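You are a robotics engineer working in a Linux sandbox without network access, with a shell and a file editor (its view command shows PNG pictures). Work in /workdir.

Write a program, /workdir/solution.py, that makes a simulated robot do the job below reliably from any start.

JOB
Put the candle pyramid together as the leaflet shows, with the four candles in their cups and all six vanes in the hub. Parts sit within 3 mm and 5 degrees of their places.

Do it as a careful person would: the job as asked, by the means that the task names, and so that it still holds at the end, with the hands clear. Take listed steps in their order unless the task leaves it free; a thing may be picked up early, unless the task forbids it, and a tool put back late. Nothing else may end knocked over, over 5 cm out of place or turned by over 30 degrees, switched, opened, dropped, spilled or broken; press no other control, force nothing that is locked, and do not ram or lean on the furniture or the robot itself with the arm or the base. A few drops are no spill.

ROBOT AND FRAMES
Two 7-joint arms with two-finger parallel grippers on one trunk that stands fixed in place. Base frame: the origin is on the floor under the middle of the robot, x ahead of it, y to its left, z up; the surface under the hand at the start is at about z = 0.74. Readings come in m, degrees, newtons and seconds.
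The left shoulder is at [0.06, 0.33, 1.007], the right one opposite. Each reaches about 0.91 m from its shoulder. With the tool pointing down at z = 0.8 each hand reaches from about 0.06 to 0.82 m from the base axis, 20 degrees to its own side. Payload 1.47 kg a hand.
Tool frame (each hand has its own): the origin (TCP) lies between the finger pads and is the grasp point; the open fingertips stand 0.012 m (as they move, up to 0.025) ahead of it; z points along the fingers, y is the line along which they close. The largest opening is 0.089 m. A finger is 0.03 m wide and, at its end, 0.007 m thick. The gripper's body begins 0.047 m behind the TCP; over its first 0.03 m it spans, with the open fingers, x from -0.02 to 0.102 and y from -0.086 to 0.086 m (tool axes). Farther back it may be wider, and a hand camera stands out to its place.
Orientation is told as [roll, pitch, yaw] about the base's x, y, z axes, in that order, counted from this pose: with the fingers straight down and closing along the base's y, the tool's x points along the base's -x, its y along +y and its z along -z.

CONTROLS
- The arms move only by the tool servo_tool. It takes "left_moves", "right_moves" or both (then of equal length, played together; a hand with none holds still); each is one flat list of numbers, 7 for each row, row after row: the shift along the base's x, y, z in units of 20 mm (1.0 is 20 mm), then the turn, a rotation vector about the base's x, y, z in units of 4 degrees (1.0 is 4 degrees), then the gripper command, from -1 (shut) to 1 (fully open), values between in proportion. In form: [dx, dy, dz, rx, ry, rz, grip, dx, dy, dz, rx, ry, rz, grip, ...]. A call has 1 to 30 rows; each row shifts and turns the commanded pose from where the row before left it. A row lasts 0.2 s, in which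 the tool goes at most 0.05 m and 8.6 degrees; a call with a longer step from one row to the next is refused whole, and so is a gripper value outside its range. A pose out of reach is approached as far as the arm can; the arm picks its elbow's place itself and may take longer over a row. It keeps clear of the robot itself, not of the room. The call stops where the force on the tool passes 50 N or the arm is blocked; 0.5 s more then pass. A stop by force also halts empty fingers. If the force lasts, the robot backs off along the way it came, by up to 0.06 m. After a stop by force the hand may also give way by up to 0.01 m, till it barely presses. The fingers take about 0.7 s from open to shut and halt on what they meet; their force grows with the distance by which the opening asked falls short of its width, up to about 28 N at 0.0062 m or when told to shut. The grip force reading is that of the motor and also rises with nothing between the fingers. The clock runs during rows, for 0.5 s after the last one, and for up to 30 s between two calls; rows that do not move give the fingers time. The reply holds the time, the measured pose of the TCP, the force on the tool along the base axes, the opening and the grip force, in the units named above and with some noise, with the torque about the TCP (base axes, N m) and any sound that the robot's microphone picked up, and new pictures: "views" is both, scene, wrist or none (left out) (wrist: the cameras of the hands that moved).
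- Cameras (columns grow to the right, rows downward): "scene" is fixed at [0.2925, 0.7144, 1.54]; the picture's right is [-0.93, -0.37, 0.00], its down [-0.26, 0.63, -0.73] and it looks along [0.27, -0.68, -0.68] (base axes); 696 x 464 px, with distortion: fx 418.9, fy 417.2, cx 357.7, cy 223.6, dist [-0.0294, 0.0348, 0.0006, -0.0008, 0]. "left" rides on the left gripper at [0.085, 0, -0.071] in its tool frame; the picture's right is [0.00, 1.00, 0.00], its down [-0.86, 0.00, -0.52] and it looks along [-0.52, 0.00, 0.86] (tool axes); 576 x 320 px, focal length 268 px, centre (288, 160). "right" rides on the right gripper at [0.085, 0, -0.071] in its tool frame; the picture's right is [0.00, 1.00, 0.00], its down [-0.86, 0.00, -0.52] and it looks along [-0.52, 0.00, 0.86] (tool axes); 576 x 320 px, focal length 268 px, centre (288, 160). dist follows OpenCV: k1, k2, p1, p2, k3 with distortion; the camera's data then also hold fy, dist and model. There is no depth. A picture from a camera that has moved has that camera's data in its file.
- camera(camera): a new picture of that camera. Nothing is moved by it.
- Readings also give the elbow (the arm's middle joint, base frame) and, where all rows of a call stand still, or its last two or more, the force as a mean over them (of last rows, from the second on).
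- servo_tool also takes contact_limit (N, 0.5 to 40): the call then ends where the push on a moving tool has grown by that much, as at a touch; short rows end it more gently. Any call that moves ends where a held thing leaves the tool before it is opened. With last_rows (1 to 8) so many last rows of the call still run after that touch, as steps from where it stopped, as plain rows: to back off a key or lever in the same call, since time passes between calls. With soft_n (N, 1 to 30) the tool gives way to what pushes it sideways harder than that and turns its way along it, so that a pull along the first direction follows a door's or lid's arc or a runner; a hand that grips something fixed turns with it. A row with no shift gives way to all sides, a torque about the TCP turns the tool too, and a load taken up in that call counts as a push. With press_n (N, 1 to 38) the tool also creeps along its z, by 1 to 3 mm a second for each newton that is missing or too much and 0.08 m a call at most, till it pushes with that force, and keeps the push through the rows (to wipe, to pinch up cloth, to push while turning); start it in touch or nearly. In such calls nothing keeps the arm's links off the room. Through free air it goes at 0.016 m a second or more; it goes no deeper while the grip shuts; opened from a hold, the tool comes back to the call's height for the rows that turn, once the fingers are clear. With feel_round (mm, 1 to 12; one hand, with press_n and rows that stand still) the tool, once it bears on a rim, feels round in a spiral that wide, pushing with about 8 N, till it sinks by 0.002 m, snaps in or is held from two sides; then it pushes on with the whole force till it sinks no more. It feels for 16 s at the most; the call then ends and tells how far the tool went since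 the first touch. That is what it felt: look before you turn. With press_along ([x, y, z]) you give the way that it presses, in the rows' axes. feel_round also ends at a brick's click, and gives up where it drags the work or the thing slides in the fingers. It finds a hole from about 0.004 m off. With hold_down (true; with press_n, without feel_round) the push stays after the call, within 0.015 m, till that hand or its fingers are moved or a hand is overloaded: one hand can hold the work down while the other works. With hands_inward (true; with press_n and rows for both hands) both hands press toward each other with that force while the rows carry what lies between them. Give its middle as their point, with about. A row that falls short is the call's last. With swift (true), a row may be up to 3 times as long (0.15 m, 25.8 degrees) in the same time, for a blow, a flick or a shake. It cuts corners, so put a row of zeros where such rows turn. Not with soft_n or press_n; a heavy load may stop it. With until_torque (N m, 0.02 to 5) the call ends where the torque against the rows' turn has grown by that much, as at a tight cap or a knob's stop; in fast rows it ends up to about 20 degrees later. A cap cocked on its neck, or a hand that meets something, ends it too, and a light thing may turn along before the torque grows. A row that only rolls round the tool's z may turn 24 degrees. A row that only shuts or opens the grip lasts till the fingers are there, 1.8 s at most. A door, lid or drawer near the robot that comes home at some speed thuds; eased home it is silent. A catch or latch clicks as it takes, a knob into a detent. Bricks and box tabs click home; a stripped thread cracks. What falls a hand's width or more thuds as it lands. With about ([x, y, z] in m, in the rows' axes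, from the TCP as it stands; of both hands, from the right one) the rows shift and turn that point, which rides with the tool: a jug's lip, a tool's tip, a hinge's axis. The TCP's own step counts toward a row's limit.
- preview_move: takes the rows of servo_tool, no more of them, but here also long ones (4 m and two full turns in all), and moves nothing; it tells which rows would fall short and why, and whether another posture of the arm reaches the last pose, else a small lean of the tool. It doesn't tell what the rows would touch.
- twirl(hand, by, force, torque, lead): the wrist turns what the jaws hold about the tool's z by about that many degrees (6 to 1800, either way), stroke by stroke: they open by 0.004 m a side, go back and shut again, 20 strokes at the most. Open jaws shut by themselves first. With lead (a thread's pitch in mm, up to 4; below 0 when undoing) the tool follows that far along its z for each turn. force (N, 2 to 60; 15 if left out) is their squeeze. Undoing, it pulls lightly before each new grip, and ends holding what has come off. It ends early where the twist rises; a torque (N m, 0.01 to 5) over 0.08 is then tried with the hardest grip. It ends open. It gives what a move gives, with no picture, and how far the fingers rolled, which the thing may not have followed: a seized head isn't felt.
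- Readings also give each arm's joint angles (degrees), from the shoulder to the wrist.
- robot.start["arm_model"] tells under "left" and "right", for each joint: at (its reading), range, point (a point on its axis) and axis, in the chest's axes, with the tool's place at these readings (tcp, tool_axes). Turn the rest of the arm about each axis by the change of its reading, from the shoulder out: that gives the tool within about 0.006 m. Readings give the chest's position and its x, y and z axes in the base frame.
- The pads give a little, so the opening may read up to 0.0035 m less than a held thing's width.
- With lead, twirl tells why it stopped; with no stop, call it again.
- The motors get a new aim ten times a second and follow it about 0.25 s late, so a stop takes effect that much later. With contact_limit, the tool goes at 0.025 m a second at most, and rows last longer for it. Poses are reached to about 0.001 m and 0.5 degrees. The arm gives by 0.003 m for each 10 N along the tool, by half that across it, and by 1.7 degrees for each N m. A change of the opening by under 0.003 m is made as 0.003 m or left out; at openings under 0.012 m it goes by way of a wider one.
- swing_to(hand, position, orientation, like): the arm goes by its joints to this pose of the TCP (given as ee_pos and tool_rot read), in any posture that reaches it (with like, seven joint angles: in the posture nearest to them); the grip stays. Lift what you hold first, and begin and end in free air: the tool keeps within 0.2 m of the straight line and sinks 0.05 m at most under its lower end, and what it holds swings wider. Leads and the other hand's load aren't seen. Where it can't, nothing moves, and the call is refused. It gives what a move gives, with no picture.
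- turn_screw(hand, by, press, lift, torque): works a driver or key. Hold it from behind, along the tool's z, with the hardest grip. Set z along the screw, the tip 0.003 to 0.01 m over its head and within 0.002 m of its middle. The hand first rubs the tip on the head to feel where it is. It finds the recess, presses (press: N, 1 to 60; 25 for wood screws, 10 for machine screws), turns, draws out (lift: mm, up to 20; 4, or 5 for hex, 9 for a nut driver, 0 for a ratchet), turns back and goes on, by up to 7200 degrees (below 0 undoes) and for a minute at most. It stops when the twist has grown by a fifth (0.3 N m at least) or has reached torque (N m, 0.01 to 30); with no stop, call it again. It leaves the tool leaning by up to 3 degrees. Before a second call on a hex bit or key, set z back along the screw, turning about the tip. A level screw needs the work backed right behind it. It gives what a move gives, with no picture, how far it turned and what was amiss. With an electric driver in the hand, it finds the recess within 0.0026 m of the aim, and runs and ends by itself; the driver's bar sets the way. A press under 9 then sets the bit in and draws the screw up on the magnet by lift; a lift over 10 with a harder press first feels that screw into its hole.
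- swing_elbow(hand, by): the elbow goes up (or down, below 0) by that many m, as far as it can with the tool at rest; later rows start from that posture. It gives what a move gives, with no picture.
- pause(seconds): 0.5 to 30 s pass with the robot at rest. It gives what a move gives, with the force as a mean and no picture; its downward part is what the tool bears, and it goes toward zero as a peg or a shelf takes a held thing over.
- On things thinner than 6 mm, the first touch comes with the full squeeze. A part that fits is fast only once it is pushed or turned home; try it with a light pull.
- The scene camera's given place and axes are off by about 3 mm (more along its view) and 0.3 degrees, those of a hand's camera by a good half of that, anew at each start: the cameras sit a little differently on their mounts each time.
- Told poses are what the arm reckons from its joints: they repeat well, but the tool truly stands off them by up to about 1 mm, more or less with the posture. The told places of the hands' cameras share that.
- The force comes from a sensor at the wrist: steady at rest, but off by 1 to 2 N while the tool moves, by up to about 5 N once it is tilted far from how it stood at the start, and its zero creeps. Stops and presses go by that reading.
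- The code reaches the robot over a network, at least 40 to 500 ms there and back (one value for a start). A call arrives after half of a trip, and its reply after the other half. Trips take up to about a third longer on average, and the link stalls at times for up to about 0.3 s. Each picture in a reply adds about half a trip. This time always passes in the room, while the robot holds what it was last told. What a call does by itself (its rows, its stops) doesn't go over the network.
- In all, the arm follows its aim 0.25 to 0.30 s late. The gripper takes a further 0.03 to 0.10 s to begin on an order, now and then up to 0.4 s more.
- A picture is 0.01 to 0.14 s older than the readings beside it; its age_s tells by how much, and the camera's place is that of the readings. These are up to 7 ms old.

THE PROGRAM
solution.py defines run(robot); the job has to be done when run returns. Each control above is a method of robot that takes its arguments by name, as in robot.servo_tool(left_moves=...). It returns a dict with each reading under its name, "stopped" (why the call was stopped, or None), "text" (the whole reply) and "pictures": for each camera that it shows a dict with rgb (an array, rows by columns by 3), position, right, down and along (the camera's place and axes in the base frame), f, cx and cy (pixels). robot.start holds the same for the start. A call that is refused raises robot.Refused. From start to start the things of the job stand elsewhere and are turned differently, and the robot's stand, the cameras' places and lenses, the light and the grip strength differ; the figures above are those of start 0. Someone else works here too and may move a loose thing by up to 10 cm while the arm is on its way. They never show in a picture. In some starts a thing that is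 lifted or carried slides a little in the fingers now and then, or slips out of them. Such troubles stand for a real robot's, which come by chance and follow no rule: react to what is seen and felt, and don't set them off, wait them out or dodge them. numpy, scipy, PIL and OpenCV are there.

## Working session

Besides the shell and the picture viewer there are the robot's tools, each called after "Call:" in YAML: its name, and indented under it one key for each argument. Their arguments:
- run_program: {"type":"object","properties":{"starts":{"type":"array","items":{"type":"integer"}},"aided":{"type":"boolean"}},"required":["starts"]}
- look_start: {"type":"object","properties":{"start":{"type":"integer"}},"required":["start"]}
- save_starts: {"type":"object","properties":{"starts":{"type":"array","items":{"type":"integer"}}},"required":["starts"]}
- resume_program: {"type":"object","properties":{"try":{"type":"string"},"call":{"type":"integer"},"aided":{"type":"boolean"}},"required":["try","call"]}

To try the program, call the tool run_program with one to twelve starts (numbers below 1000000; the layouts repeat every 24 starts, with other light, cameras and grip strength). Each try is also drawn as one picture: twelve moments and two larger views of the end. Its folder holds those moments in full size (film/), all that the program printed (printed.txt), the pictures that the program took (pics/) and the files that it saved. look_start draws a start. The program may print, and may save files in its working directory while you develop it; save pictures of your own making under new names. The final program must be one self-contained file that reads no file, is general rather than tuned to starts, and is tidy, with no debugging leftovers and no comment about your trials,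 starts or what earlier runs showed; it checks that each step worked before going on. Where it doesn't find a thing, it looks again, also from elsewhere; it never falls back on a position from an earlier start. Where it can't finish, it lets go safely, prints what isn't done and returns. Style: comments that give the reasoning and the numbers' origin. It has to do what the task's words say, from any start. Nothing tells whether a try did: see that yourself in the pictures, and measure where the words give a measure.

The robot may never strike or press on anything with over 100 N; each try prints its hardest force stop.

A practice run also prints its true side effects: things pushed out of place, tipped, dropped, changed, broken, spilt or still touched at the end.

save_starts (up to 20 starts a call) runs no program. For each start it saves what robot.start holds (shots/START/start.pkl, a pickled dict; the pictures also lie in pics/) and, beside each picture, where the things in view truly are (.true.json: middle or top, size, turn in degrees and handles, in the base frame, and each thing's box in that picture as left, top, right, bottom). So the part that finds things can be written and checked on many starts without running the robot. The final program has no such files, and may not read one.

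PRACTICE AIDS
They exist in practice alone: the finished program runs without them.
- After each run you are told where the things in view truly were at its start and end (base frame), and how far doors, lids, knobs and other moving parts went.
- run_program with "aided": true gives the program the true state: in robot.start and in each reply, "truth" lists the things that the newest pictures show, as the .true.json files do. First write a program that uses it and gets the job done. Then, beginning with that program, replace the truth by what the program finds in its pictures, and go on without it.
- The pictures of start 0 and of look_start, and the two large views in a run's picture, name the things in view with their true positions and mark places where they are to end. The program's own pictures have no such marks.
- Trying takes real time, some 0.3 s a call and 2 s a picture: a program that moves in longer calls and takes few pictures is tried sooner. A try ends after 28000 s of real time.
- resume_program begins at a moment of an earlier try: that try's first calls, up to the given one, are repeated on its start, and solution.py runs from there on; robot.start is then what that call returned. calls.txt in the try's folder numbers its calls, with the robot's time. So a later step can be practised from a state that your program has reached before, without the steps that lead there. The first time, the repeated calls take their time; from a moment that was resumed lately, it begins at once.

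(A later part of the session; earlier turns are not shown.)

```bash
cd /workdir && wc -l src/*.py dev/hooks.py build.py && cat src/a_geometry.py src/b_parts.py
```

```text
   237 src/a_geometry.py
   201 src/b_parts.py
   164 src/c_vision.py
   275 src/d_search.py
   363 src/e_motion.py
   347 src/f_plan.py
   243 src/g_look.py
   332 src/h_work.py
    47 dev/hooks.py
    27 build.py
  2236 total
import functools
import itertools
from dataclasses import dataclass, replace
from typing import Callable, Sequence

import cv2
import numpy as np
from scipy import ndimage
from scipy.spatial import ConvexHull, KDTree
from scipy.spatial.distance import cdist
from scipy.spatial.transform import Rotation, Slerp

MM = 0.001
UP = np.array([0.0, 0.0, 1.0])
TABLE = 0.74  # height of the work mat, from the task


# ---------------------------------------------------------------------------
# Poses are 4 x 4 matrices in metres; angles are in degrees unless said otherwise.
# ---------------------------------------------------------------------------

def frame(position=(0, 0, 0), axes=None):
    pose = np.eye(4)
    pose[:3, 3] = position
    if axes is not None:
        pose[:3, :3] = axes
    return pose


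def shift(x=0.0, y=0.0, z=0.0):
    return frame((x, y, z))


def turn(axis, degrees):
    i, j = {"x": (1, 2), "y": (2, 0), "z": (0, 1)}[axis]
    pose = np.eye(4)
    pose[i, i] = pose[j, j] = np.cos(np.radians(degrees))
    pose[j, i] = np.sin(np.radians(degrees))
    pose[i, j] = -pose[j, i]
    return pose


def inverse(pose):
    return frame(-pose[:3, :3].T @ pose[:3, 3], pose[:3, :3].T)


def carry(pose, points):
    """Points given in the frame `pose`, expressed in its parent frame."""
    return np.asarray(points) @ pose[:3, :3].T + pose[:3, 3]


def nudge(step):
    """The small motion for a six-vector: a shift and a rotation vector in radians."""
    return frame(step[:3], cv2.Rodrigues(np.array(step[3:], float))[0])


def as_step(pose):
    return np.r_[pose[:3, 3], Rotation.from_matrix(pose[:3, :3]).as_rotvec()]


def unit(vectors):
    return vectors / np.maximum(np.linalg.norm(vectors, axis=-1, keepdims=True), 1e-12)


def angle_between(a, b):
    return np.degrees(np.arccos(np.clip(np.sum(unit(a) * unit(b), axis=-1), -1, 1)))


def heading(pose):
    return np.degrees(np.arctan2(pose[1, 0], pose[0, 0]))


def tilt(pose):
    return angle_between(pose[:3, 2], UP)


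def gap(a, b):
    return np.linalg.norm(a[:3, 3] - b[:3, 3])


def aligning(a, b):
    """The shortest turn that takes direction a to direction b."""
    axis = unit(np.cross(a, b))
    return frame(axes=Rotation.from_rotvec(axis * np.radians(angle_between(a, b))).as_matrix())


def spread(shifts, turns):
    """Standard deviations of a pose in its own axes, from millimetres and degrees."""
    return np.r_[np.broadcast_to(shifts, 3) * MM, np.radians(np.broadcast_to(turns, 3))] + 1e-7


# ---------------------------------------------------------------------------
# Shapes: convex solids for sight lines and clearances, edges for fitting to pictures.
# ---------------------------------------------------------------------------

BEVELS = unit(np.array([d for d in itertools.product((-1, 0, 1), repeat=3) if any(d)], float))


class Solid:
    """A convex body. The largest height over its planes is close to the distance from it."""

    def __init__(self, corners, colour):
        self.colour = colour
        hull = ConvexHull(corners)
        self.corners = corners[hull.vertices]
        self.facets, self.facet_normals = corners[hull.simplices], hull.equations[:, :3]
        # Bevel planes keep that height near the true distance beside edges and corners.
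        normals = np.vstack([hull.equations[:, :3], BEVELS])
        self.normals = normals[np.unique(normals.round(3) + 0.0, axis=0, return_index=True)[1]]
        self.offsets = (self.corners @ self.normals.T).max(axis=0)
        self.low, self.high = corners.min(axis=0), corners.max(axis=0)

    def distance(self, points):
        return (points @ self.normals.T - self.offsets).max(axis=1)

    def blocks(self, points, eye):
        """Which sight lines from the points to the eye pass through the body."""
        inside_by = 0.12 * MM  # an edge on the surface must not be hidden by its own body
        start = points @ self.normals.T - self.offsets + inside_by
        slope = (eye @ self.normals.T - self.offsets + inside_by) - start
        crossing = -start / np.where(np.abs(slope) < 1e-12, 1e-12, slope)
        enters = np.where(slope < -1e-12, crossing, 0.0).max(axis=1)
        leaves = np.where(slope < -1e-12, 1.0, crossing).min(axis=1)
        return enters < leaves


class Shape:
    """A rigid thing, built up from measures in millimetres."""

    def __init__(self, colour=None, pitch=2.0):
        self.colour = colour  # of the solids that are added next
        self.pitch = pitch  # spacing of the sample points along the edges
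        self.solids = []
        self.points, self.tangents = np.zeros((0, 3)), np.zeros((0, 3))
        self.walls = np.zeros((0, 5))  # samples of turned surfaces: x, y, z, radius, slope

    def paint(self, colour):
        self.colour = colour
        return self

    def solid(self, corners):
        self.solids.append(Solid(np.array(corners, float) * MM, self.colour))
        return self

    def line(self, corners, closed=False):
        corners = np.array(corners, float)
        for a, b in zip(corners, np.roll(corners, -1, axis=0)[:None if closed else -1]):
            count = max(1, round(np.linalg.norm(b - a) / self.pitch - 0.26))
            along = (np.arange(count)[:, None] + 1) / (count + 1)
            self.points = np.vstack([self.points, (a + along * (b - a)) * MM])
            self.tangents = np.vstack([self.tangents, np.tile(unit(b - a), (count, 1))])
        return self

    def ring(self, radius, z, at=(0, 0)):
        count = int(np.clip(2 * np.pi * radius / self.pitch, 16, 90))
        c, s = (wave(np.arange(count) * 2 * np.pi / count) for wave in (np.cos, np.sin))
        points = np.c_[at[0] + radius * c, at[1] + radius * s, np.full(count, z)]
        self.points = np.vstack([self.points, points * MM])
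        self.tangents = np.vstack([self.tangents, np.c_[-s, c, np.zeros(count)]])
        return self

    def box(self, xs, ys, zs, edges=True):
        self.solid(list(itertools.product(xs, ys, zs)))
        if edges:
            plan = [(xs[0], ys[0]), (xs[1], ys[0]), (xs[1], ys[1]), (xs[0], ys[1])]
            for z in zs:
                self.line([(x, y, z) for x, y in plan], closed=True)
            for x, y in plan:
                self.line([(x, y, z) for z in zs])
        return self

    def turned(self, profile, at=(0, 0), edges=True):
        """A convex body of revolution; the profile lists (radius, z) from the bottom up."""
        angles = np.radians(np.arange(0, 360, 15 if max(profile)[0] > 20 else 30))
        self.solid([(at[0] + r * np.cos(a), at[1] + r * np.sin(a), z)
                    for r, z in profile for a in angles])
        for (r0, z0), (r1, z1) in zip(profile, profile[1:] if edges else []):
            count = max(1, round((z1 - z0) / self.pitch - 0.26))
            along = (np.arange(count) + 1) / (count + 1)
            wall = np.c_[np.tile(at, (count, 1)), z0 + along * (z1 - z0), r0 + along * (r1 - r0)]
            self.walls = np.vstack([self.walls, np.c_[wall * MM, np.full(count, (r1 - r0) / (z1 - z0))]])
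        return self

    def corners(self):
        return np.vstack([solid.corners for solid in self.solids])

    def middle(self):
        return (self.corners.min(axis=0) + self.corners.max(axis=0)) / 2

    def surface(self):
        """Points strewn over the solids' faces, and the outward normal at each."""
        facets = np.vstack([solid.facets for solid in self.solids])
        areas = np.linalg.norm(np.cross(facets[:, 1] - facets[:, 0], facets[:, 2] - facets[:, 0]), axis=1)
        random = np.random.default_rng(0)
        chosen = random.choice(len(facets), 3000, p=areas ** 0.7 / np.sum(areas ** 0.7))
        points = np.einsum("nk,nkd->nd", random.dirichlet([1, 1, 1], len(chosen)), facets[chosen])
        return points, np.vstack([solid.facet_normals for solid in self.solids])[chosen]

    def contour(self, eye):
        """Edge points and their directions, with the outlines of turned surfaces as seen from the eye."""
        x, y, z, radius, slope = self.walls.T
        cosine = (radius + slope * (eye[2] - z)) / np.maximum(np.hypot(eye[0] - x, eye[1] - y), 1e-9)
        has_outline = np.abs(cosine) < 1
        points, tangents = [self.points], [self.tangents]
        for side in (-1, 1):
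            angle = np.arctan2(eye[1] - y, eye[0] - x) + side * np.arccos(np.clip(cosine, -1, 1))
            c, s = np.cos(angle), np.sin(angle)
            points.append(np.c_[x + radius * c, y + radius * s, z][has_outline])
            tangents.append(unit(np.c_[slope * c, slope * s, np.ones(len(c))])[has_outline])
        return np.vstack(points), np.vstack(tangents)

    def hides(self, points, eye):
        hidden = np.zeros(len(points), bool)
        sight = unit(points - eye)
        for solid in self.solids:
            middle = (solid.low + solid.high) / 2 - eye
            off_line = middle @ middle - (sight @ middle) ** 2
            near = ~hidden & (off_line < np.sum((solid.high - solid.low) ** 2) / 4)
            if near.any():
                hidden[near] = solid.blocks(points[near], eye)
        return hidden

    def distance(self, points, within):
        """Distance of each point from the shape, exact only up to `within` (one value per point)."""
        result = np.full(len(points), np.inf)
        corners = self.corners
        beyond = np.maximum(corners.min(axis=0) - points, points - corners.max(axis=0)).max(axis=1)
        close = np.flatnonzero(beyond < within)
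        points, within = points[close], within[close]
        for solid in self.solids if len(close) else []:
            near = np.maximum(solid.low - points, points - solid.high).max(axis=1) < within
            if near.any():
                result[close[near]] = np.minimum(result[close[near]], solid.distance(points[near]))
        return result


# ---------------------------------------------------------------------------
# The kit. All measures (mm) were taken from close-up pictures of the parts.
# Each part's frame has z up along its axis and its origin at its foot.
# ---------------------------------------------------------------------------

SOCKETS = [(-78, 0), (78, 0)]
CUPS = [(-51.1, -65.35), (-51.1, 65.35), (51.1, -65.35), (51.1, 65.35)]
BASE_TOP, SOCKET_TOP, CUP_TOP, BEARING_TOP = 24, 41.3, 38, 47
SHAFT_LENGTH, DISC_BOTTOM, DISC_TOP, COLLAR_TOP = 217, 26, 32, 54
PILLAR_LENGTH, PILLAR_TENON = 159, 16
HUB_TOP, SLOT_RADIUS = 21.7, 31.2
VANE_TENON = 15
BLADE = shift(z=12 * MM) @ turn("x", 28.3)  # the blade's plane in the vane's frame
HUB_BORE = 20
HOLDER_TOP, LEAFLET_DEPTH = 20, 192


def base_shape():
    shape = Shape("dark").turned([(105, 0), (105, 17), (101, BASE_TOP)], edges=False)
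    shape.ring(101, BASE_TOP).ring(105, 17)
    for at in SOCKETS:
        shape.turned([(12.75, BASE_TOP), (12.75, SOCKET_TOP)], at)
        shape.ring(12.75, SOCKET_TOP, at).ring(5.2, SOCKET_TOP, at).ring(12.75, BASE_TOP, at)
    shape.paint("light").turned([(7.8, BASE_TOP), (7.8, BEARING_TOP)]).ring(7.8, BEARING_TOP).ring(4.5, BEARING_TOP)
    for at in CUPS:
        shape.turned([(9.3, BASE_TOP), (9.3, CUP_TOP)], at)
        shape.ring(9.3, CUP_TOP, at).ring(8.2, CUP_TOP, at).ring(15.65, 24.8, at)
    return shape


def turntable_shape():
    shape = Shape("white").turned([(52, DISC_BOTTOM), (52, DISC_TOP)]).ring(52, DISC_BOTTOM).ring(52, DISC_TOP)
    shape.paint(None).turned([(1.5, 0), (3, 2), (3, DISC_BOTTOM)])
    shape.turned([(9, DISC_TOP), (9, COLLAR_TOP)]).ring(9, DISC_TOP).ring(9, COLLAR_TOP)
    shape.turned([(3, COLLAR_TOP), (3, SHAFT_LENGTH - 2), (1.5, SHAFT_LENGTH)])
    return shape.ring(1.5, SHAFT_LENGTH)


def tree_shape():
    shape = Shape("fir", 1.5).ring(3.7, 75)
    for profile in ([(24, 0), (24, 9.5), (16.5, 19.8)], [(20, 19.8), (20, 29), (13.5, 38.7)],
                    [(16, 38.7), (16, 47), (11, 56.6)], [(12, 56.6), (12, 65.5), (6.3, 75)]):
        shape.turned(profile).ring(*profile[0])
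    return shape


def pillar_shape():
    shape = Shape("light", 1.5).turned([(7, 41), (7.8, 62), (7.8, 97), (7, 118)])
    for end in (lambda z: z, lambda z: PILLAR_LENGTH - z):
        for profile in ([(2.8, 0), (4.9, 4), (4.9, PILLAR_TENON)], [(9, PILLAR_TENON), (9, 31), (7, 34)],
                        [(7, 34), (9, 37.5), (7, 41)]):
            shape.turned(sorted(((r, end(z)) for r, z in profile), key=lambda point: point[1]))
        shape.ring(2.8, end(0)).ring(9, end(PILLAR_TENON)).ring(4.9, end(PILLAR_TENON)).ring(9, end(37.5))
    return shape


def bar_shape():
    shape = Shape("dark").box((-94, 94), (-11.8, 11.8), (0, 14))
    for z in (0, 14):
        shape.ring(3.3, z).ring(5.3, z, SOCKETS[0]).ring(5.3, z, SOCKETS[1])
    return shape


def candle_shape():
    shape = Shape("red", 1.2).turned([(5, 0), (7, 2), (7, 63), (2, 70)]).ring(7, 2)
    return shape.paint(None).turned([(0.6, 70), (0.6, 75)], edges=False)


def hub_shape():
    shape = Shape("red", 1.5).turned([(46, 0), (46, HUB_TOP)]).ring(46, 0).ring(46, HUB_TOP)
    shape.paint("light").turned([(8, HUB_TOP), (9.8, 33), (9.8, 42), (5.2, 50)]).ring(8, HUB_TOP).ring(5.2, 50)
    slot = [(SLOT_RADIUS + x, y, HUB_TOP) for x, y in ((-6.1, -4.1), (6.1, -4.1), (6.1, 4.1), (-6.1, 4.1))]
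    for angle in range(0, 360, 60):
        shape.line(carry(turn("z", angle), slot), closed=True)
    return shape


def vane_shape():
    """The origin is where the tenon leaves the block; x runs out along the blade."""
    half = [(20.2, 9.2), (94.2, 23.3), (100, 19.7), (104, 4.3)]
    outline = half + [(x, -y) for x, y in reversed(half)]
    faces = [carry(BLADE, np.array([(x, y, z) for x, y in outline]) * MM) / MM for z in (-1, 1)]
    shape = Shape("light", 1.5).solid(np.vstack(faces)).line(faces[0], closed=True).line(faces[1], closed=True)
    shape.box((-7.9, 8.9), (-6, 6), (0, 18)).box((8.9, 30.3), (-2.6, 2.6), (10, 16))
    shape.box((-6, 6), (-4, 4), (2 - VANE_TENON, 0))
    return shape.paint(None).box((-4.5, 4.5), (-2.5, 2.5), (-VANE_TENON, 2 - VANE_TENON), edges=False)


def holder_shape(length, width, height=HOLDER_TOP):
    """One of the wooden blocks that the parts come in."""
    return Shape("light", 3).box((-length / 2, length / 2), (-width / 2, width / 2), (0, height))


def leaflet_shape():
    """An A3 sheet that leans back on its stand; the origin is the middle of its lower edge."""
    face = carry(turn("y", 29), [(0, -212, 0), (0, 212, 0), (0, 212, 308), (0, -212, 308)])
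    return Shape().solid(np.vstack([face, face[:2] + (LEAFLET_DEPTH, 0, 0)]))


SHAPES = {"base": base_shape(), "turntable": turntable_shape(), "tree": tree_shape(),
          "pillar": pillar_shape(), "bar": bar_shape(), "candle": candle_shape(), "hub": hub_shape(),
          "vane": vane_shape(), "leaflet": leaflet_shape(),
          "rack": holder_shape(48, 320).box((24, 40), (-160, 160), (0, 10)),
          "rest": holder_shape(110, 110, 28), "pillar block": holder_shape(100, 70),
          "candle block": holder_shape(86, 86),
          # The space that the finished pyramid will take up.
          "pyramid": Shape().box((-94, 94), (-75, 75), (0, 182), False).turned([(138, 220), (138, 275)], edges=False)}


@dataclass(eq=False)
class Part:
    kind: str
    pose: np.ndarray
    seat: "Seat" = None  # where in the pyramid it has been put

    @property
    def shape(self):
        return SHAPES[self.kind]

    @property
    def middle(self):
        return carry(self.pose, self.shape.middle)


@dataclass(eq=False)
class Seat:
    """A place for a part: its pose there in the carrier's frame, and how far it slides in."""
    carrier: Part
    local: np.ndarray
    depth: float

    @property
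    def pose(self):
        return self.carrier.pose @ self.local


# ---------------------------------------------------------------------------
# The gripper, as measured in pictures from the other hand (tool axes, mm).
# ---------------------------------------------------------------------------

FULL_OPENING = 0.0888
HAND_BODY = Shape().box((-27, 27), (-52, 52), (-130, -47), False).box((62, 112), (-24, 24), (-106, -58), False)
HAND_BODY.turned([(42, -290), (42, -130)], edges=False)
CAMERA = frame((0.085, 0, -0.071), np.array([[0, -0.857, -0.515], [1, 0, 0], [0, -0.515, 0.857]]))


def fingertip(opening):
    """How far the tips stand ahead of the TCP: the fingers swing on links 60 mm long."""
    return 0.025 - 0.06 + np.sqrt(0.06 ** 2 - ((opening - 0.014) / 2) ** 2)


@functools.lru_cache(maxsize=None)
def finger_shadow(opening):
    """What the fingers and their links hide from the hand's own camera."""
    shape, half, tip = Shape(), opening / MM / 2 + 0.3, fingertip(opening) / MM
    for side in (-1, 1):
        shape.box((-16, 16.5), (side * half, side * (half + 8)), (tip - 47, tip + 1), False)
        shape.box((-9, 9), (side * half, side * (half + 14.5)), (tip - 47, tip - 10), False)
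        shape.box((-18, 19), (side * (half + 3), side * (half + 45)), (tip - 90, tip - 33), False)
    return shape


def finger_outline(opening):
    """The edges of the wide-open fingers that stand against the background."""
    shape, half, tip = Shape(pitch=1.0), opening / MM / 2, fingertip(opening) / MM
    for side in (-1, 1):
        shape.line([(15, side * (half + 7.57), tip - z) for z in (3, 13)])
        shape.line([(14, side * (half + y), tip - 0.4) for y in (3, 6.5)])
        shape.line([(x, side * (half + 0.42), tip - 0.7) for x in (-11, 11)])
        shape.line([(-15.4, side * (half + 0.42), tip - z) for z in (4, 26)])
    return shape


@functools.lru_cache(maxsize=None)
def hand_spheres(opening):
    """Spheres that fill the hand: rows of x, y, z, radius and the room to be kept round them."""
    half, tip = opening / MM / 2, fingertip(opening) / MM
    rows = []

    def add(xs, ys, zs, radius, room):
        rows.extend((x, y, z, radius, room) for x, y, z in itertools.product(xs, ys, zs))

    def both(y):
        return -y, y

    add((-11.5, -4, 4, 11.5), both(half + 3.5), [tip - z for z in (3.5, 11, 20, 31, 42)], 3.5, 1)
    add((-4, 4), both(half + 9), (tip - 17, tip - 27), 4.5, 1)
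    add((-7, 7), both(half + 12), [tip - 42], 10, 3)
    add([0], both(half + 27), [tip - 58], 11, 4)
    add([0], both(half + 38), [tip - 73], 11, 4)
    add((-11, 11), (-38, -13, 13, 38), [-59], 12, 4)
    add([0], (-24, 0, 24), (-76, -100), 27, 4)
    add([0], (-15, 15), [-128], 35, 5)
    add([0], [0], (-160, -195, -230), 40, 8)
    add([-45], (-8, 8), (-93, -111), 15, 6)  # the box on its back
    add([88], [0], [-82], 24, 6)  # the camera and its strut
    add([62], [0], [-105], 10, 6)
    add([45], [0], [-118], 10, 6)
    return np.array(rows) * MM
```

```bash
cd /workdir && cat src/h_work.py
```

```text
# ---------------------------------------------------------------------------
# Handling the parts.
# ---------------------------------------------------------------------------

def backed_off(tool, distance=STAND_OFF):
    return tool @ shift(z=-distance)


def steps_along(way, size):
    """Offsets that cover this way in even steps of at most this size."""
    count = int(np.linalg.norm(way) / size) + 1
    return np.outer(np.arange(1, count + 1) / count, way)


def close_on(rig, arm, part, grip):
    """Go in along the fingers and close them. The part is then counted as held."""
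    tool = part.pose @ grip.tool
    rig.straight(arm, backed_off(tool, 0.035))
    if rig.feel(arm, steps_along((tool - arm.tool)[:3, 3], 0.003)) and gap(arm.tool, tool) > 0.003:
        rig.straight(arm, backed_off(tool))
        raise Trouble(f"the {arm.name} hand met something on its way to the {part.kind}")
    rig.set_opening(arm, 0)
    # The reading may be up to 3.5 mm under the true width.
    spare = 0.012 if grip.rough else 0.0015
    if not max(grip.width - 0.003 - spare, MM) < arm.opening < grip.width + spare:
        rig.set_opening(arm, grip.opening)
        rig.straight(arm, backed_off(tool))
        raise Trouble(f"the {arm.name} hand didn't get hold of the {part.kind}")
    arm.held, arm.grip, arm.hold = part, grip, inverse(arm.tool) @ part.pose
    if not grip.rough:  # the pads have moved it into the middle between them
        arm.hold = shift(y=-(arm.hold @ grip.tool)[1, 3]) @ arm.hold


def let_go(rig, arm, opening):
    arm.held = None
    rig.set_opening(arm, opening)
    rig.straight(arm, backed_off(arm.tool), 0.008)


def check_hold(rig, arm, views, others=()):
    """Measure how the held part lies in the fingers, together with these other parts."""
    part = arm.held
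    support = refit(rig, views, [part, *others], reach=10)
    if (support[part] or 0) < 0.55:
        find_in_hand(rig, arm, views)
        support = refit(rig, views, [part, *others])
    if (support[part] or 0) < CLEARLY_SHOWN:
        raise Trouble(f"the {part.kind} isn't in the fingers as it should be")
    return support


def take_up(rig, plans, replan):
    """Pick a part up by the first of these plans that has a free way. A close picture
    is taken first; where it shows the part lying otherwise, `replan(part)` gives new plans."""
    views, part = [], None
    for _ in range(3):
        for plan in plans:
            rig.park(rig.other(plan.arm))
            if rig.try_travel(plan.arm, backed_off(plan.part.pose @ plan.grip.tool), plan.grip.opening):
                break
        else:
            raise Trouble("found no way to take up the next part")
        views = [rig.snap(plan.arm)] + (views if plan.part is part else [])
        arm, part, grip = plan.arm, plan.part, plan.grip
        dbg("take", part.kind, arm.name, "price %.1f" % plan.price, "grip", fmt(grip.tool), "w %.0f" % (grip.width * 1000), "second" * bool(plan.second), "stop" * (plan.stop is not None))  #D
        rig.failures.append((arm, part.pose @ grip.tool))  # until it has proved good
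        if not borne_out(rig, views, part, refit(rig, views, [part], reach=8)[part]):
            raise Trouble(f"the {part.kind} isn't where it was seen")
        settle_on_mat(part)
        if np.isfinite(station_costs(rig, arm, part, part.pose[None], [grip], LIFT)[0, 0]):
            close_on(rig, arm, part, grip)
            rig.straight(arm, shift(z=LIFT) @ arm.tool, 0.008)
            return plan
        plans = replan(part)
    raise Trouble(f"found no grip on the {part.kind}")


def pass_on(rig, giver, second):
    """Hand the held part to the other hand, which takes it with the grip `second`."""
    part, taker = giver.held, rig.other(giver)
    for pose in itertools.islice(meetings(rig, part, giver, giver.grip_now, second), 8):
        rig.park(taker)
        if rig.try_travel(giver, pose @ giver.grip_now.tool) \
                and rig.try_travel(taker, backed_off(pose @ second.tool), second.opening):
            break
    else:
        raise Trouble(f"found no place to hand the {part.kind} over")
    check_hold(rig, giver, [rig.snap(taker), rig.snap(giver)])
    if hands_apart(giver.grip_now, second) < 0:
        raise Trouble(f"the {part.kind} has slid too far to be handed over")
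    close_on(rig, taker, part, second)
    let_go(rig, giver, giver.grip.opening)
    return taker


def lay_down(rig, arm, poses):
    """Put the held part down at the handiest of these poses."""
    part, grip = arm.held, arm.grip_now
    # With the fingertips right down at the mat, the part is let go from a little higher.
    for above in (0.002, 0.006, 0.015):
        prices = station_costs(rig, arm, part, shift(z=above) @ poses, [grip], LIFT)[0]
        for (index,) in ranked(prices)[:5]:
            if rig.try_travel(arm, shift(z=LIFT) @ poses[index] @ grip.tool):
                rig.feel(arm, steps_along(-UP * (LIFT - 0.008), 0.003)) or rig.feel(arm, steps_along(-UP * 0.009, MM))
                rig.straight(arm, shift(z=MM) @ arm.tool)
                part.pose = poses[index]
                return let_go(rig, arm, grip.opening)
    raise Trouble(f"found no place to lay the {part.kind} down")


def way_in(rig, part, seat, height):
    """The part's pose at this height over its seat."""
    pose = seat.pose @ shift(z=height)
    if part.kind == "bar":
        # Until the bar is on, the shaft may lean. The bar goes over its top
        # where it is, and sets it upright before it comes to the tenons.
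        shaft = rig.one("turntable").pose
        crossing = carry(shaft, (0, 0, pose[2, 3] - shaft[2, 3]))
        pose[:2, 3] += (crossing - pose[:3, 3])[:2] * np.clip((height - 0.025) / 0.03, 0, 1)
    return pose


def sits(part, seat):
    """The task's 3 mm and 5 degrees."""
    return gap(part.pose, seat.pose) < 0.003 and tilt(inverse(seat.pose) @ part.pose) < 5


def go_to_seat(rig, arm):
    """Bring the held part over the handiest free seat."""
    part, seats = arm.held, free_seats(rig, arm.held.kind)
    # Of a part that is the same upside down, the end away from the hand is called its foot.
    ends = arm.hold @ symmetries(part.kind)[::len(spins(part.kind))]
    arm.hold = max(ends, key=lambda hold: np.linalg.norm(hold[:3, 3]))
    part.pose = arm.tool @ arm.hold
    prices = seat_costs(rig, arm, part, seats, [arm.grip_now])[0]
    options = [(prices[s, t], replace(seats[s], local=seats[s].local @ spins(part.kind)[t])) for s, t in ranked(prices)]
    options.sort(key=lambda option: option[0] + 3 * rig.times_failed(arm, option[1].pose @ inverse(arm.hold)))
    for _, seat in options[:6]:
        if rig.try_travel(arm, way_in(rig, part, seat, seat.depth + HOVER) @ inverse(arm.hold)):
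            return seat
    raise Trouble(f"found no way to a seat for the {part.kind}")


class Seating:
    """Putting the held part into a seat, while the other hand watches from the side."""
    # Beside the seat's carriers, these seated parts show where it is, or must be there for it.
    LANDMARKS = {"bar": ("turntable", "pillar"), "vane": ("vane",)}

    def __init__(self, rig, arm):
        self.rig, self.arm, self.part, watcher = rig, arm, arm.held, rig.other(arm)
        rig.park(watcher)
        self.seat = seat = go_to_seat(rig, arm)
        self.marks = carriers(seat.carrier) + [part for part in rig.all_of(*self.LANDMARKS.get(self.part.kind, ())) if part.seat]
        edges = np.vstack([carry(part.pose, np.vstack([part.shape.points, part.shape.surface[0][:200]]))
                           for part in [self.part] + self.marks])
        round_mouth = edges[np.argsort(np.linalg.norm(edges - carry(seat.pose, (0, 0, seat.depth + 0.01)), axis=1))[:240:2]]
        stations = [arm.tool, self.tool_at(seat.depth / 2), self.tool_at(0), backed_off(self.tool_at(0))]
        self.eyes = [arm] + [watcher] * watch(rig, watcher, round_mouth, stations, (arm.tool @ CAMERA)[:3, 3])

    def tool_at(self, height):
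        return way_in(self.rig, self.part, self.seat, height) @ inverse(self.arm.hold)

    def measure(self, search=False):
        views = [self.rig.snap(eye) for eye in self.eyes]
        if search and self.part.kind == "vane":
            find_rotor(self.rig, views)
        support = check_hold(self.rig, self.arm, views, self.marks)
        for mark in self.marks:
            if not borne_out(self.rig, views, mark, support[mark]):
                raise Trouble(f"the {mark.kind} isn't where it was")

    def line_up(self):
        """Come to 5 mm over the mouth, and look again until that changes little."""
        for _ in range(3):
            self.rig.straight(self.arm, self.tool_at(self.seat.depth + 0.005), 0.006)
            self.measure()
            error = as_step(inverse(self.part.pose) @ way_in(self.rig, self.part, self.seat, self.seat.depth + 0.005))
            if np.linalg.norm(error[:2]) < 0.002 and np.linalg.norm(error[3:]) < np.radians(1):
                break

    def lower(self):
        """Feel the way down, in rows of 1 mm where a touch is likely: at the mouth, at the bar's
        tenons and at the bottom. The arm lands less exactly when it also turns, so it doesn't."""
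        likely = [self.seat.depth - MM, 0.0] + [(PILLAR_TENON - 2) * MM] * (self.part.kind == "bar")
        heights = [self.seat.depth + 0.004]
        while heights[-1] > -0.003 - EXTRA.get(self.part.kind, 0):
            heights.append(heights[-1] - (MM if min(abs(heights[-1] - height) for height in likely) < 0.0055 else 0.003))
        self.rig.feel(self.arm, [(way_in(self.rig, self.part, self.seat, height) - self.part.pose)[:3, 3] for height in heights])
        dbg("   lowered:", fmt(inverse(self.seat.pose) @ self.part.pose), "F", self.arm.force.round(1))  #D
        # A part that is let go under load may jump out again.
        self.rig.feel(self.arm, [UP * MM / 2, UP * MM])

    def put_in(self):
        """Tells whether the part is in; if not, it is over the seat again."""
        self.measure(search=True)
        if gap(self.arm.tool, self.tool_at(self.seat.depth + HOVER)) > 0.015:
            return False  # the seat has moved, or the part has slid: plan the way anew
        self.rig.failures.append((self.arm, self.tool_at(0)))  # until it has proved good
        for _ in range(3):
            self.line_up()
            self.lower()
            self.measure()
            dbg("   measured", fmt(inverse(self.seat.pose) @ self.part.pose), "F", self.arm.force.round(1))  #D
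            if sits(self.part, self.seat) or learn(self):
                self.rig.failures.pop()
                return True
            self.draw_out(0.005)
        self.draw_out(HOVER)
        return False

    def draw_out(self, over_mouth):
        rise = self.seat.depth + over_mouth - (inverse(self.seat.pose) @ self.part.pose)[2, 3]
        self.rig.straight(self.arm, frame(self.seat.pose[:3, 2] * rise) @ self.arm.tool, 0.006)

    def leave(self):
        """Let go, and see that the part stays."""
        self.part.seat = self.seat
        let_go(self.rig, self.arm, self.arm.grip.release)
        views = [self.rig.snap(eye) for eye in self.eyes]
        if self.part.kind in ("hub", "vane"):
            find_rotor(self.rig, views)
        support = refit(self.rig, views, [self.part] + self.marks, reach=8)[self.part]
        dbg("   SEATED", self.part.kind, fmt(inverse(self.seat.pose) @ self.part.pose), support)  #D
        if not (borne_out(self.rig, views, self.part, support) and sits(self.part, self.seat)):
            self.part.seat = None
            raise Trouble(f"the {self.part.kind} hasn't stayed in its seat")


def seat_part(rig, arm):
    for _ in range(3):
        seating = Seating(rig, arm)
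        if seating.put_in():
            return seating.leave()
    raise Trouble(f"the {arm.held.kind} wouldn't go into its seat")


def carry_out(rig, plans, replan):
    plan = take_up(rig, plans, replan)
    attempt = rig.failures[-1]
    if plan.stop is not None:
        check_hold(rig, plan.arm, [rig.snap(plan.arm)])
        lay_down(rig, plan.arm, plan.stop[None])
    else:
        seat_part(rig, pass_on(rig, plan.arm, plan.second) if plan.second else plan.arm)
    rig.failures = [failure for failure in rig.failures if failure is not attempt]


# ---------------------------------------------------------------------------
# The job.
# ---------------------------------------------------------------------------

def missing(rig):
    """How many parts of each kind aren't in the pyramid yet, in the leaflet's order."""
    counts = {kind: KIT[kind] - sum(bool(part.seat) for part in rig.all_of(kind)) for kind in STEPS}
    return {kind: count for kind, count in counts.items() if count}


def put_away(rig, arm):
    lay_down(rig, arm, mat_poses(rig, arm.held))


def make_room(rig):
    """Fetch the vanes that the finished pyramid would put out of reach."""
    for vane in rig.all_of("vane"):
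        plans = early_move(rig, vane)
        if plans:
            carry_out(rig, plans, lambda part: early_move(rig, part))


def next_part(rig, setbacks):
    """Take the leaflet's next step, or bring its part nearer to it."""
    kind = next(iter(missing(rig)))
    loose = [part for part in rig.all_of(kind) if not part.seat]
    holder = next((arm for arm in rig.arms if arm.held), None)
    if not rig.all_of("base") or not loose:
        raise Trouble(f"can't find the {kind if rig.all_of('base') else 'base'}")
    if holder and holder.held.kind == kind and holder.grip.release and setbacks % 2:
        seat_part(rig, holder)
    elif holder:
        put_away(rig, holder)
    elif kind == "turntable" and not rig.room_made:
        make_room(rig)
        rig.room_made = True
    else:
        planner = Planner(rig, loose[0], free_seats(rig, kind))
        carry_out(rig, planner.plans(loose), lambda part: planner.plans([part]))


def inspect(rig):
    """Look the finished pyramid over from both sides; a part that has come loose is to be done again."""
    parts, views = rig.all_of("base", *STEPS), []
    for arm, kinds in itertools.product(rig.arms, (("hub", "vane"), ("candle", "tree"))):
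        rig.park(rig.other(arm))
        points = np.vstack([carry(part.pose, part.shape.surface[0][:30]) for part in rig.all_of(*kinds)])
        if watch(rig, arm, points, [rig.other(arm).tool], None, (0.3, 0.36)):
            views.append(rig.snap(arm))
    for part in sorted(parts, key=lambda part: len(carriers(part)))[1:]:
        supports = []
        for view in views:  # one by one, as the rotor may have turned between them
            if part.kind == "hub":
                find_rotor(rig, [view])
            supports.append(refit(rig, [view], carriers(part))[part])


def assemble(rig, surveyed=False):
    """Work through the leaflet. After any trouble the mat is surveyed again, since things may have moved."""
    setbacks, best = 0, sum(KIT.values())
    while setbacks < 5:
        checkpoint(rig)  #D
        try:
            if not surveyed:
                survey(rig)
                surveyed = True
            if not missing(rig):
                return
            next_part(rig, setbacks)
        except (Trouble, rig.robot.Refused) as trouble:
            print(f"Setback: {trouble}.")
            dbg("TROUBLE", trouble)  #D
            setbacks, surveyed = setbacks + 1, False
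        if sum(missing(rig).values()) < best:
            setbacks, best = 0, sum(missing(rig).values())


def run(robot):
    rig = Rig(robot)
    rig.unwind()
    assemble(rig)
    for arm in rig.arms:
        rig.park(arm)
```

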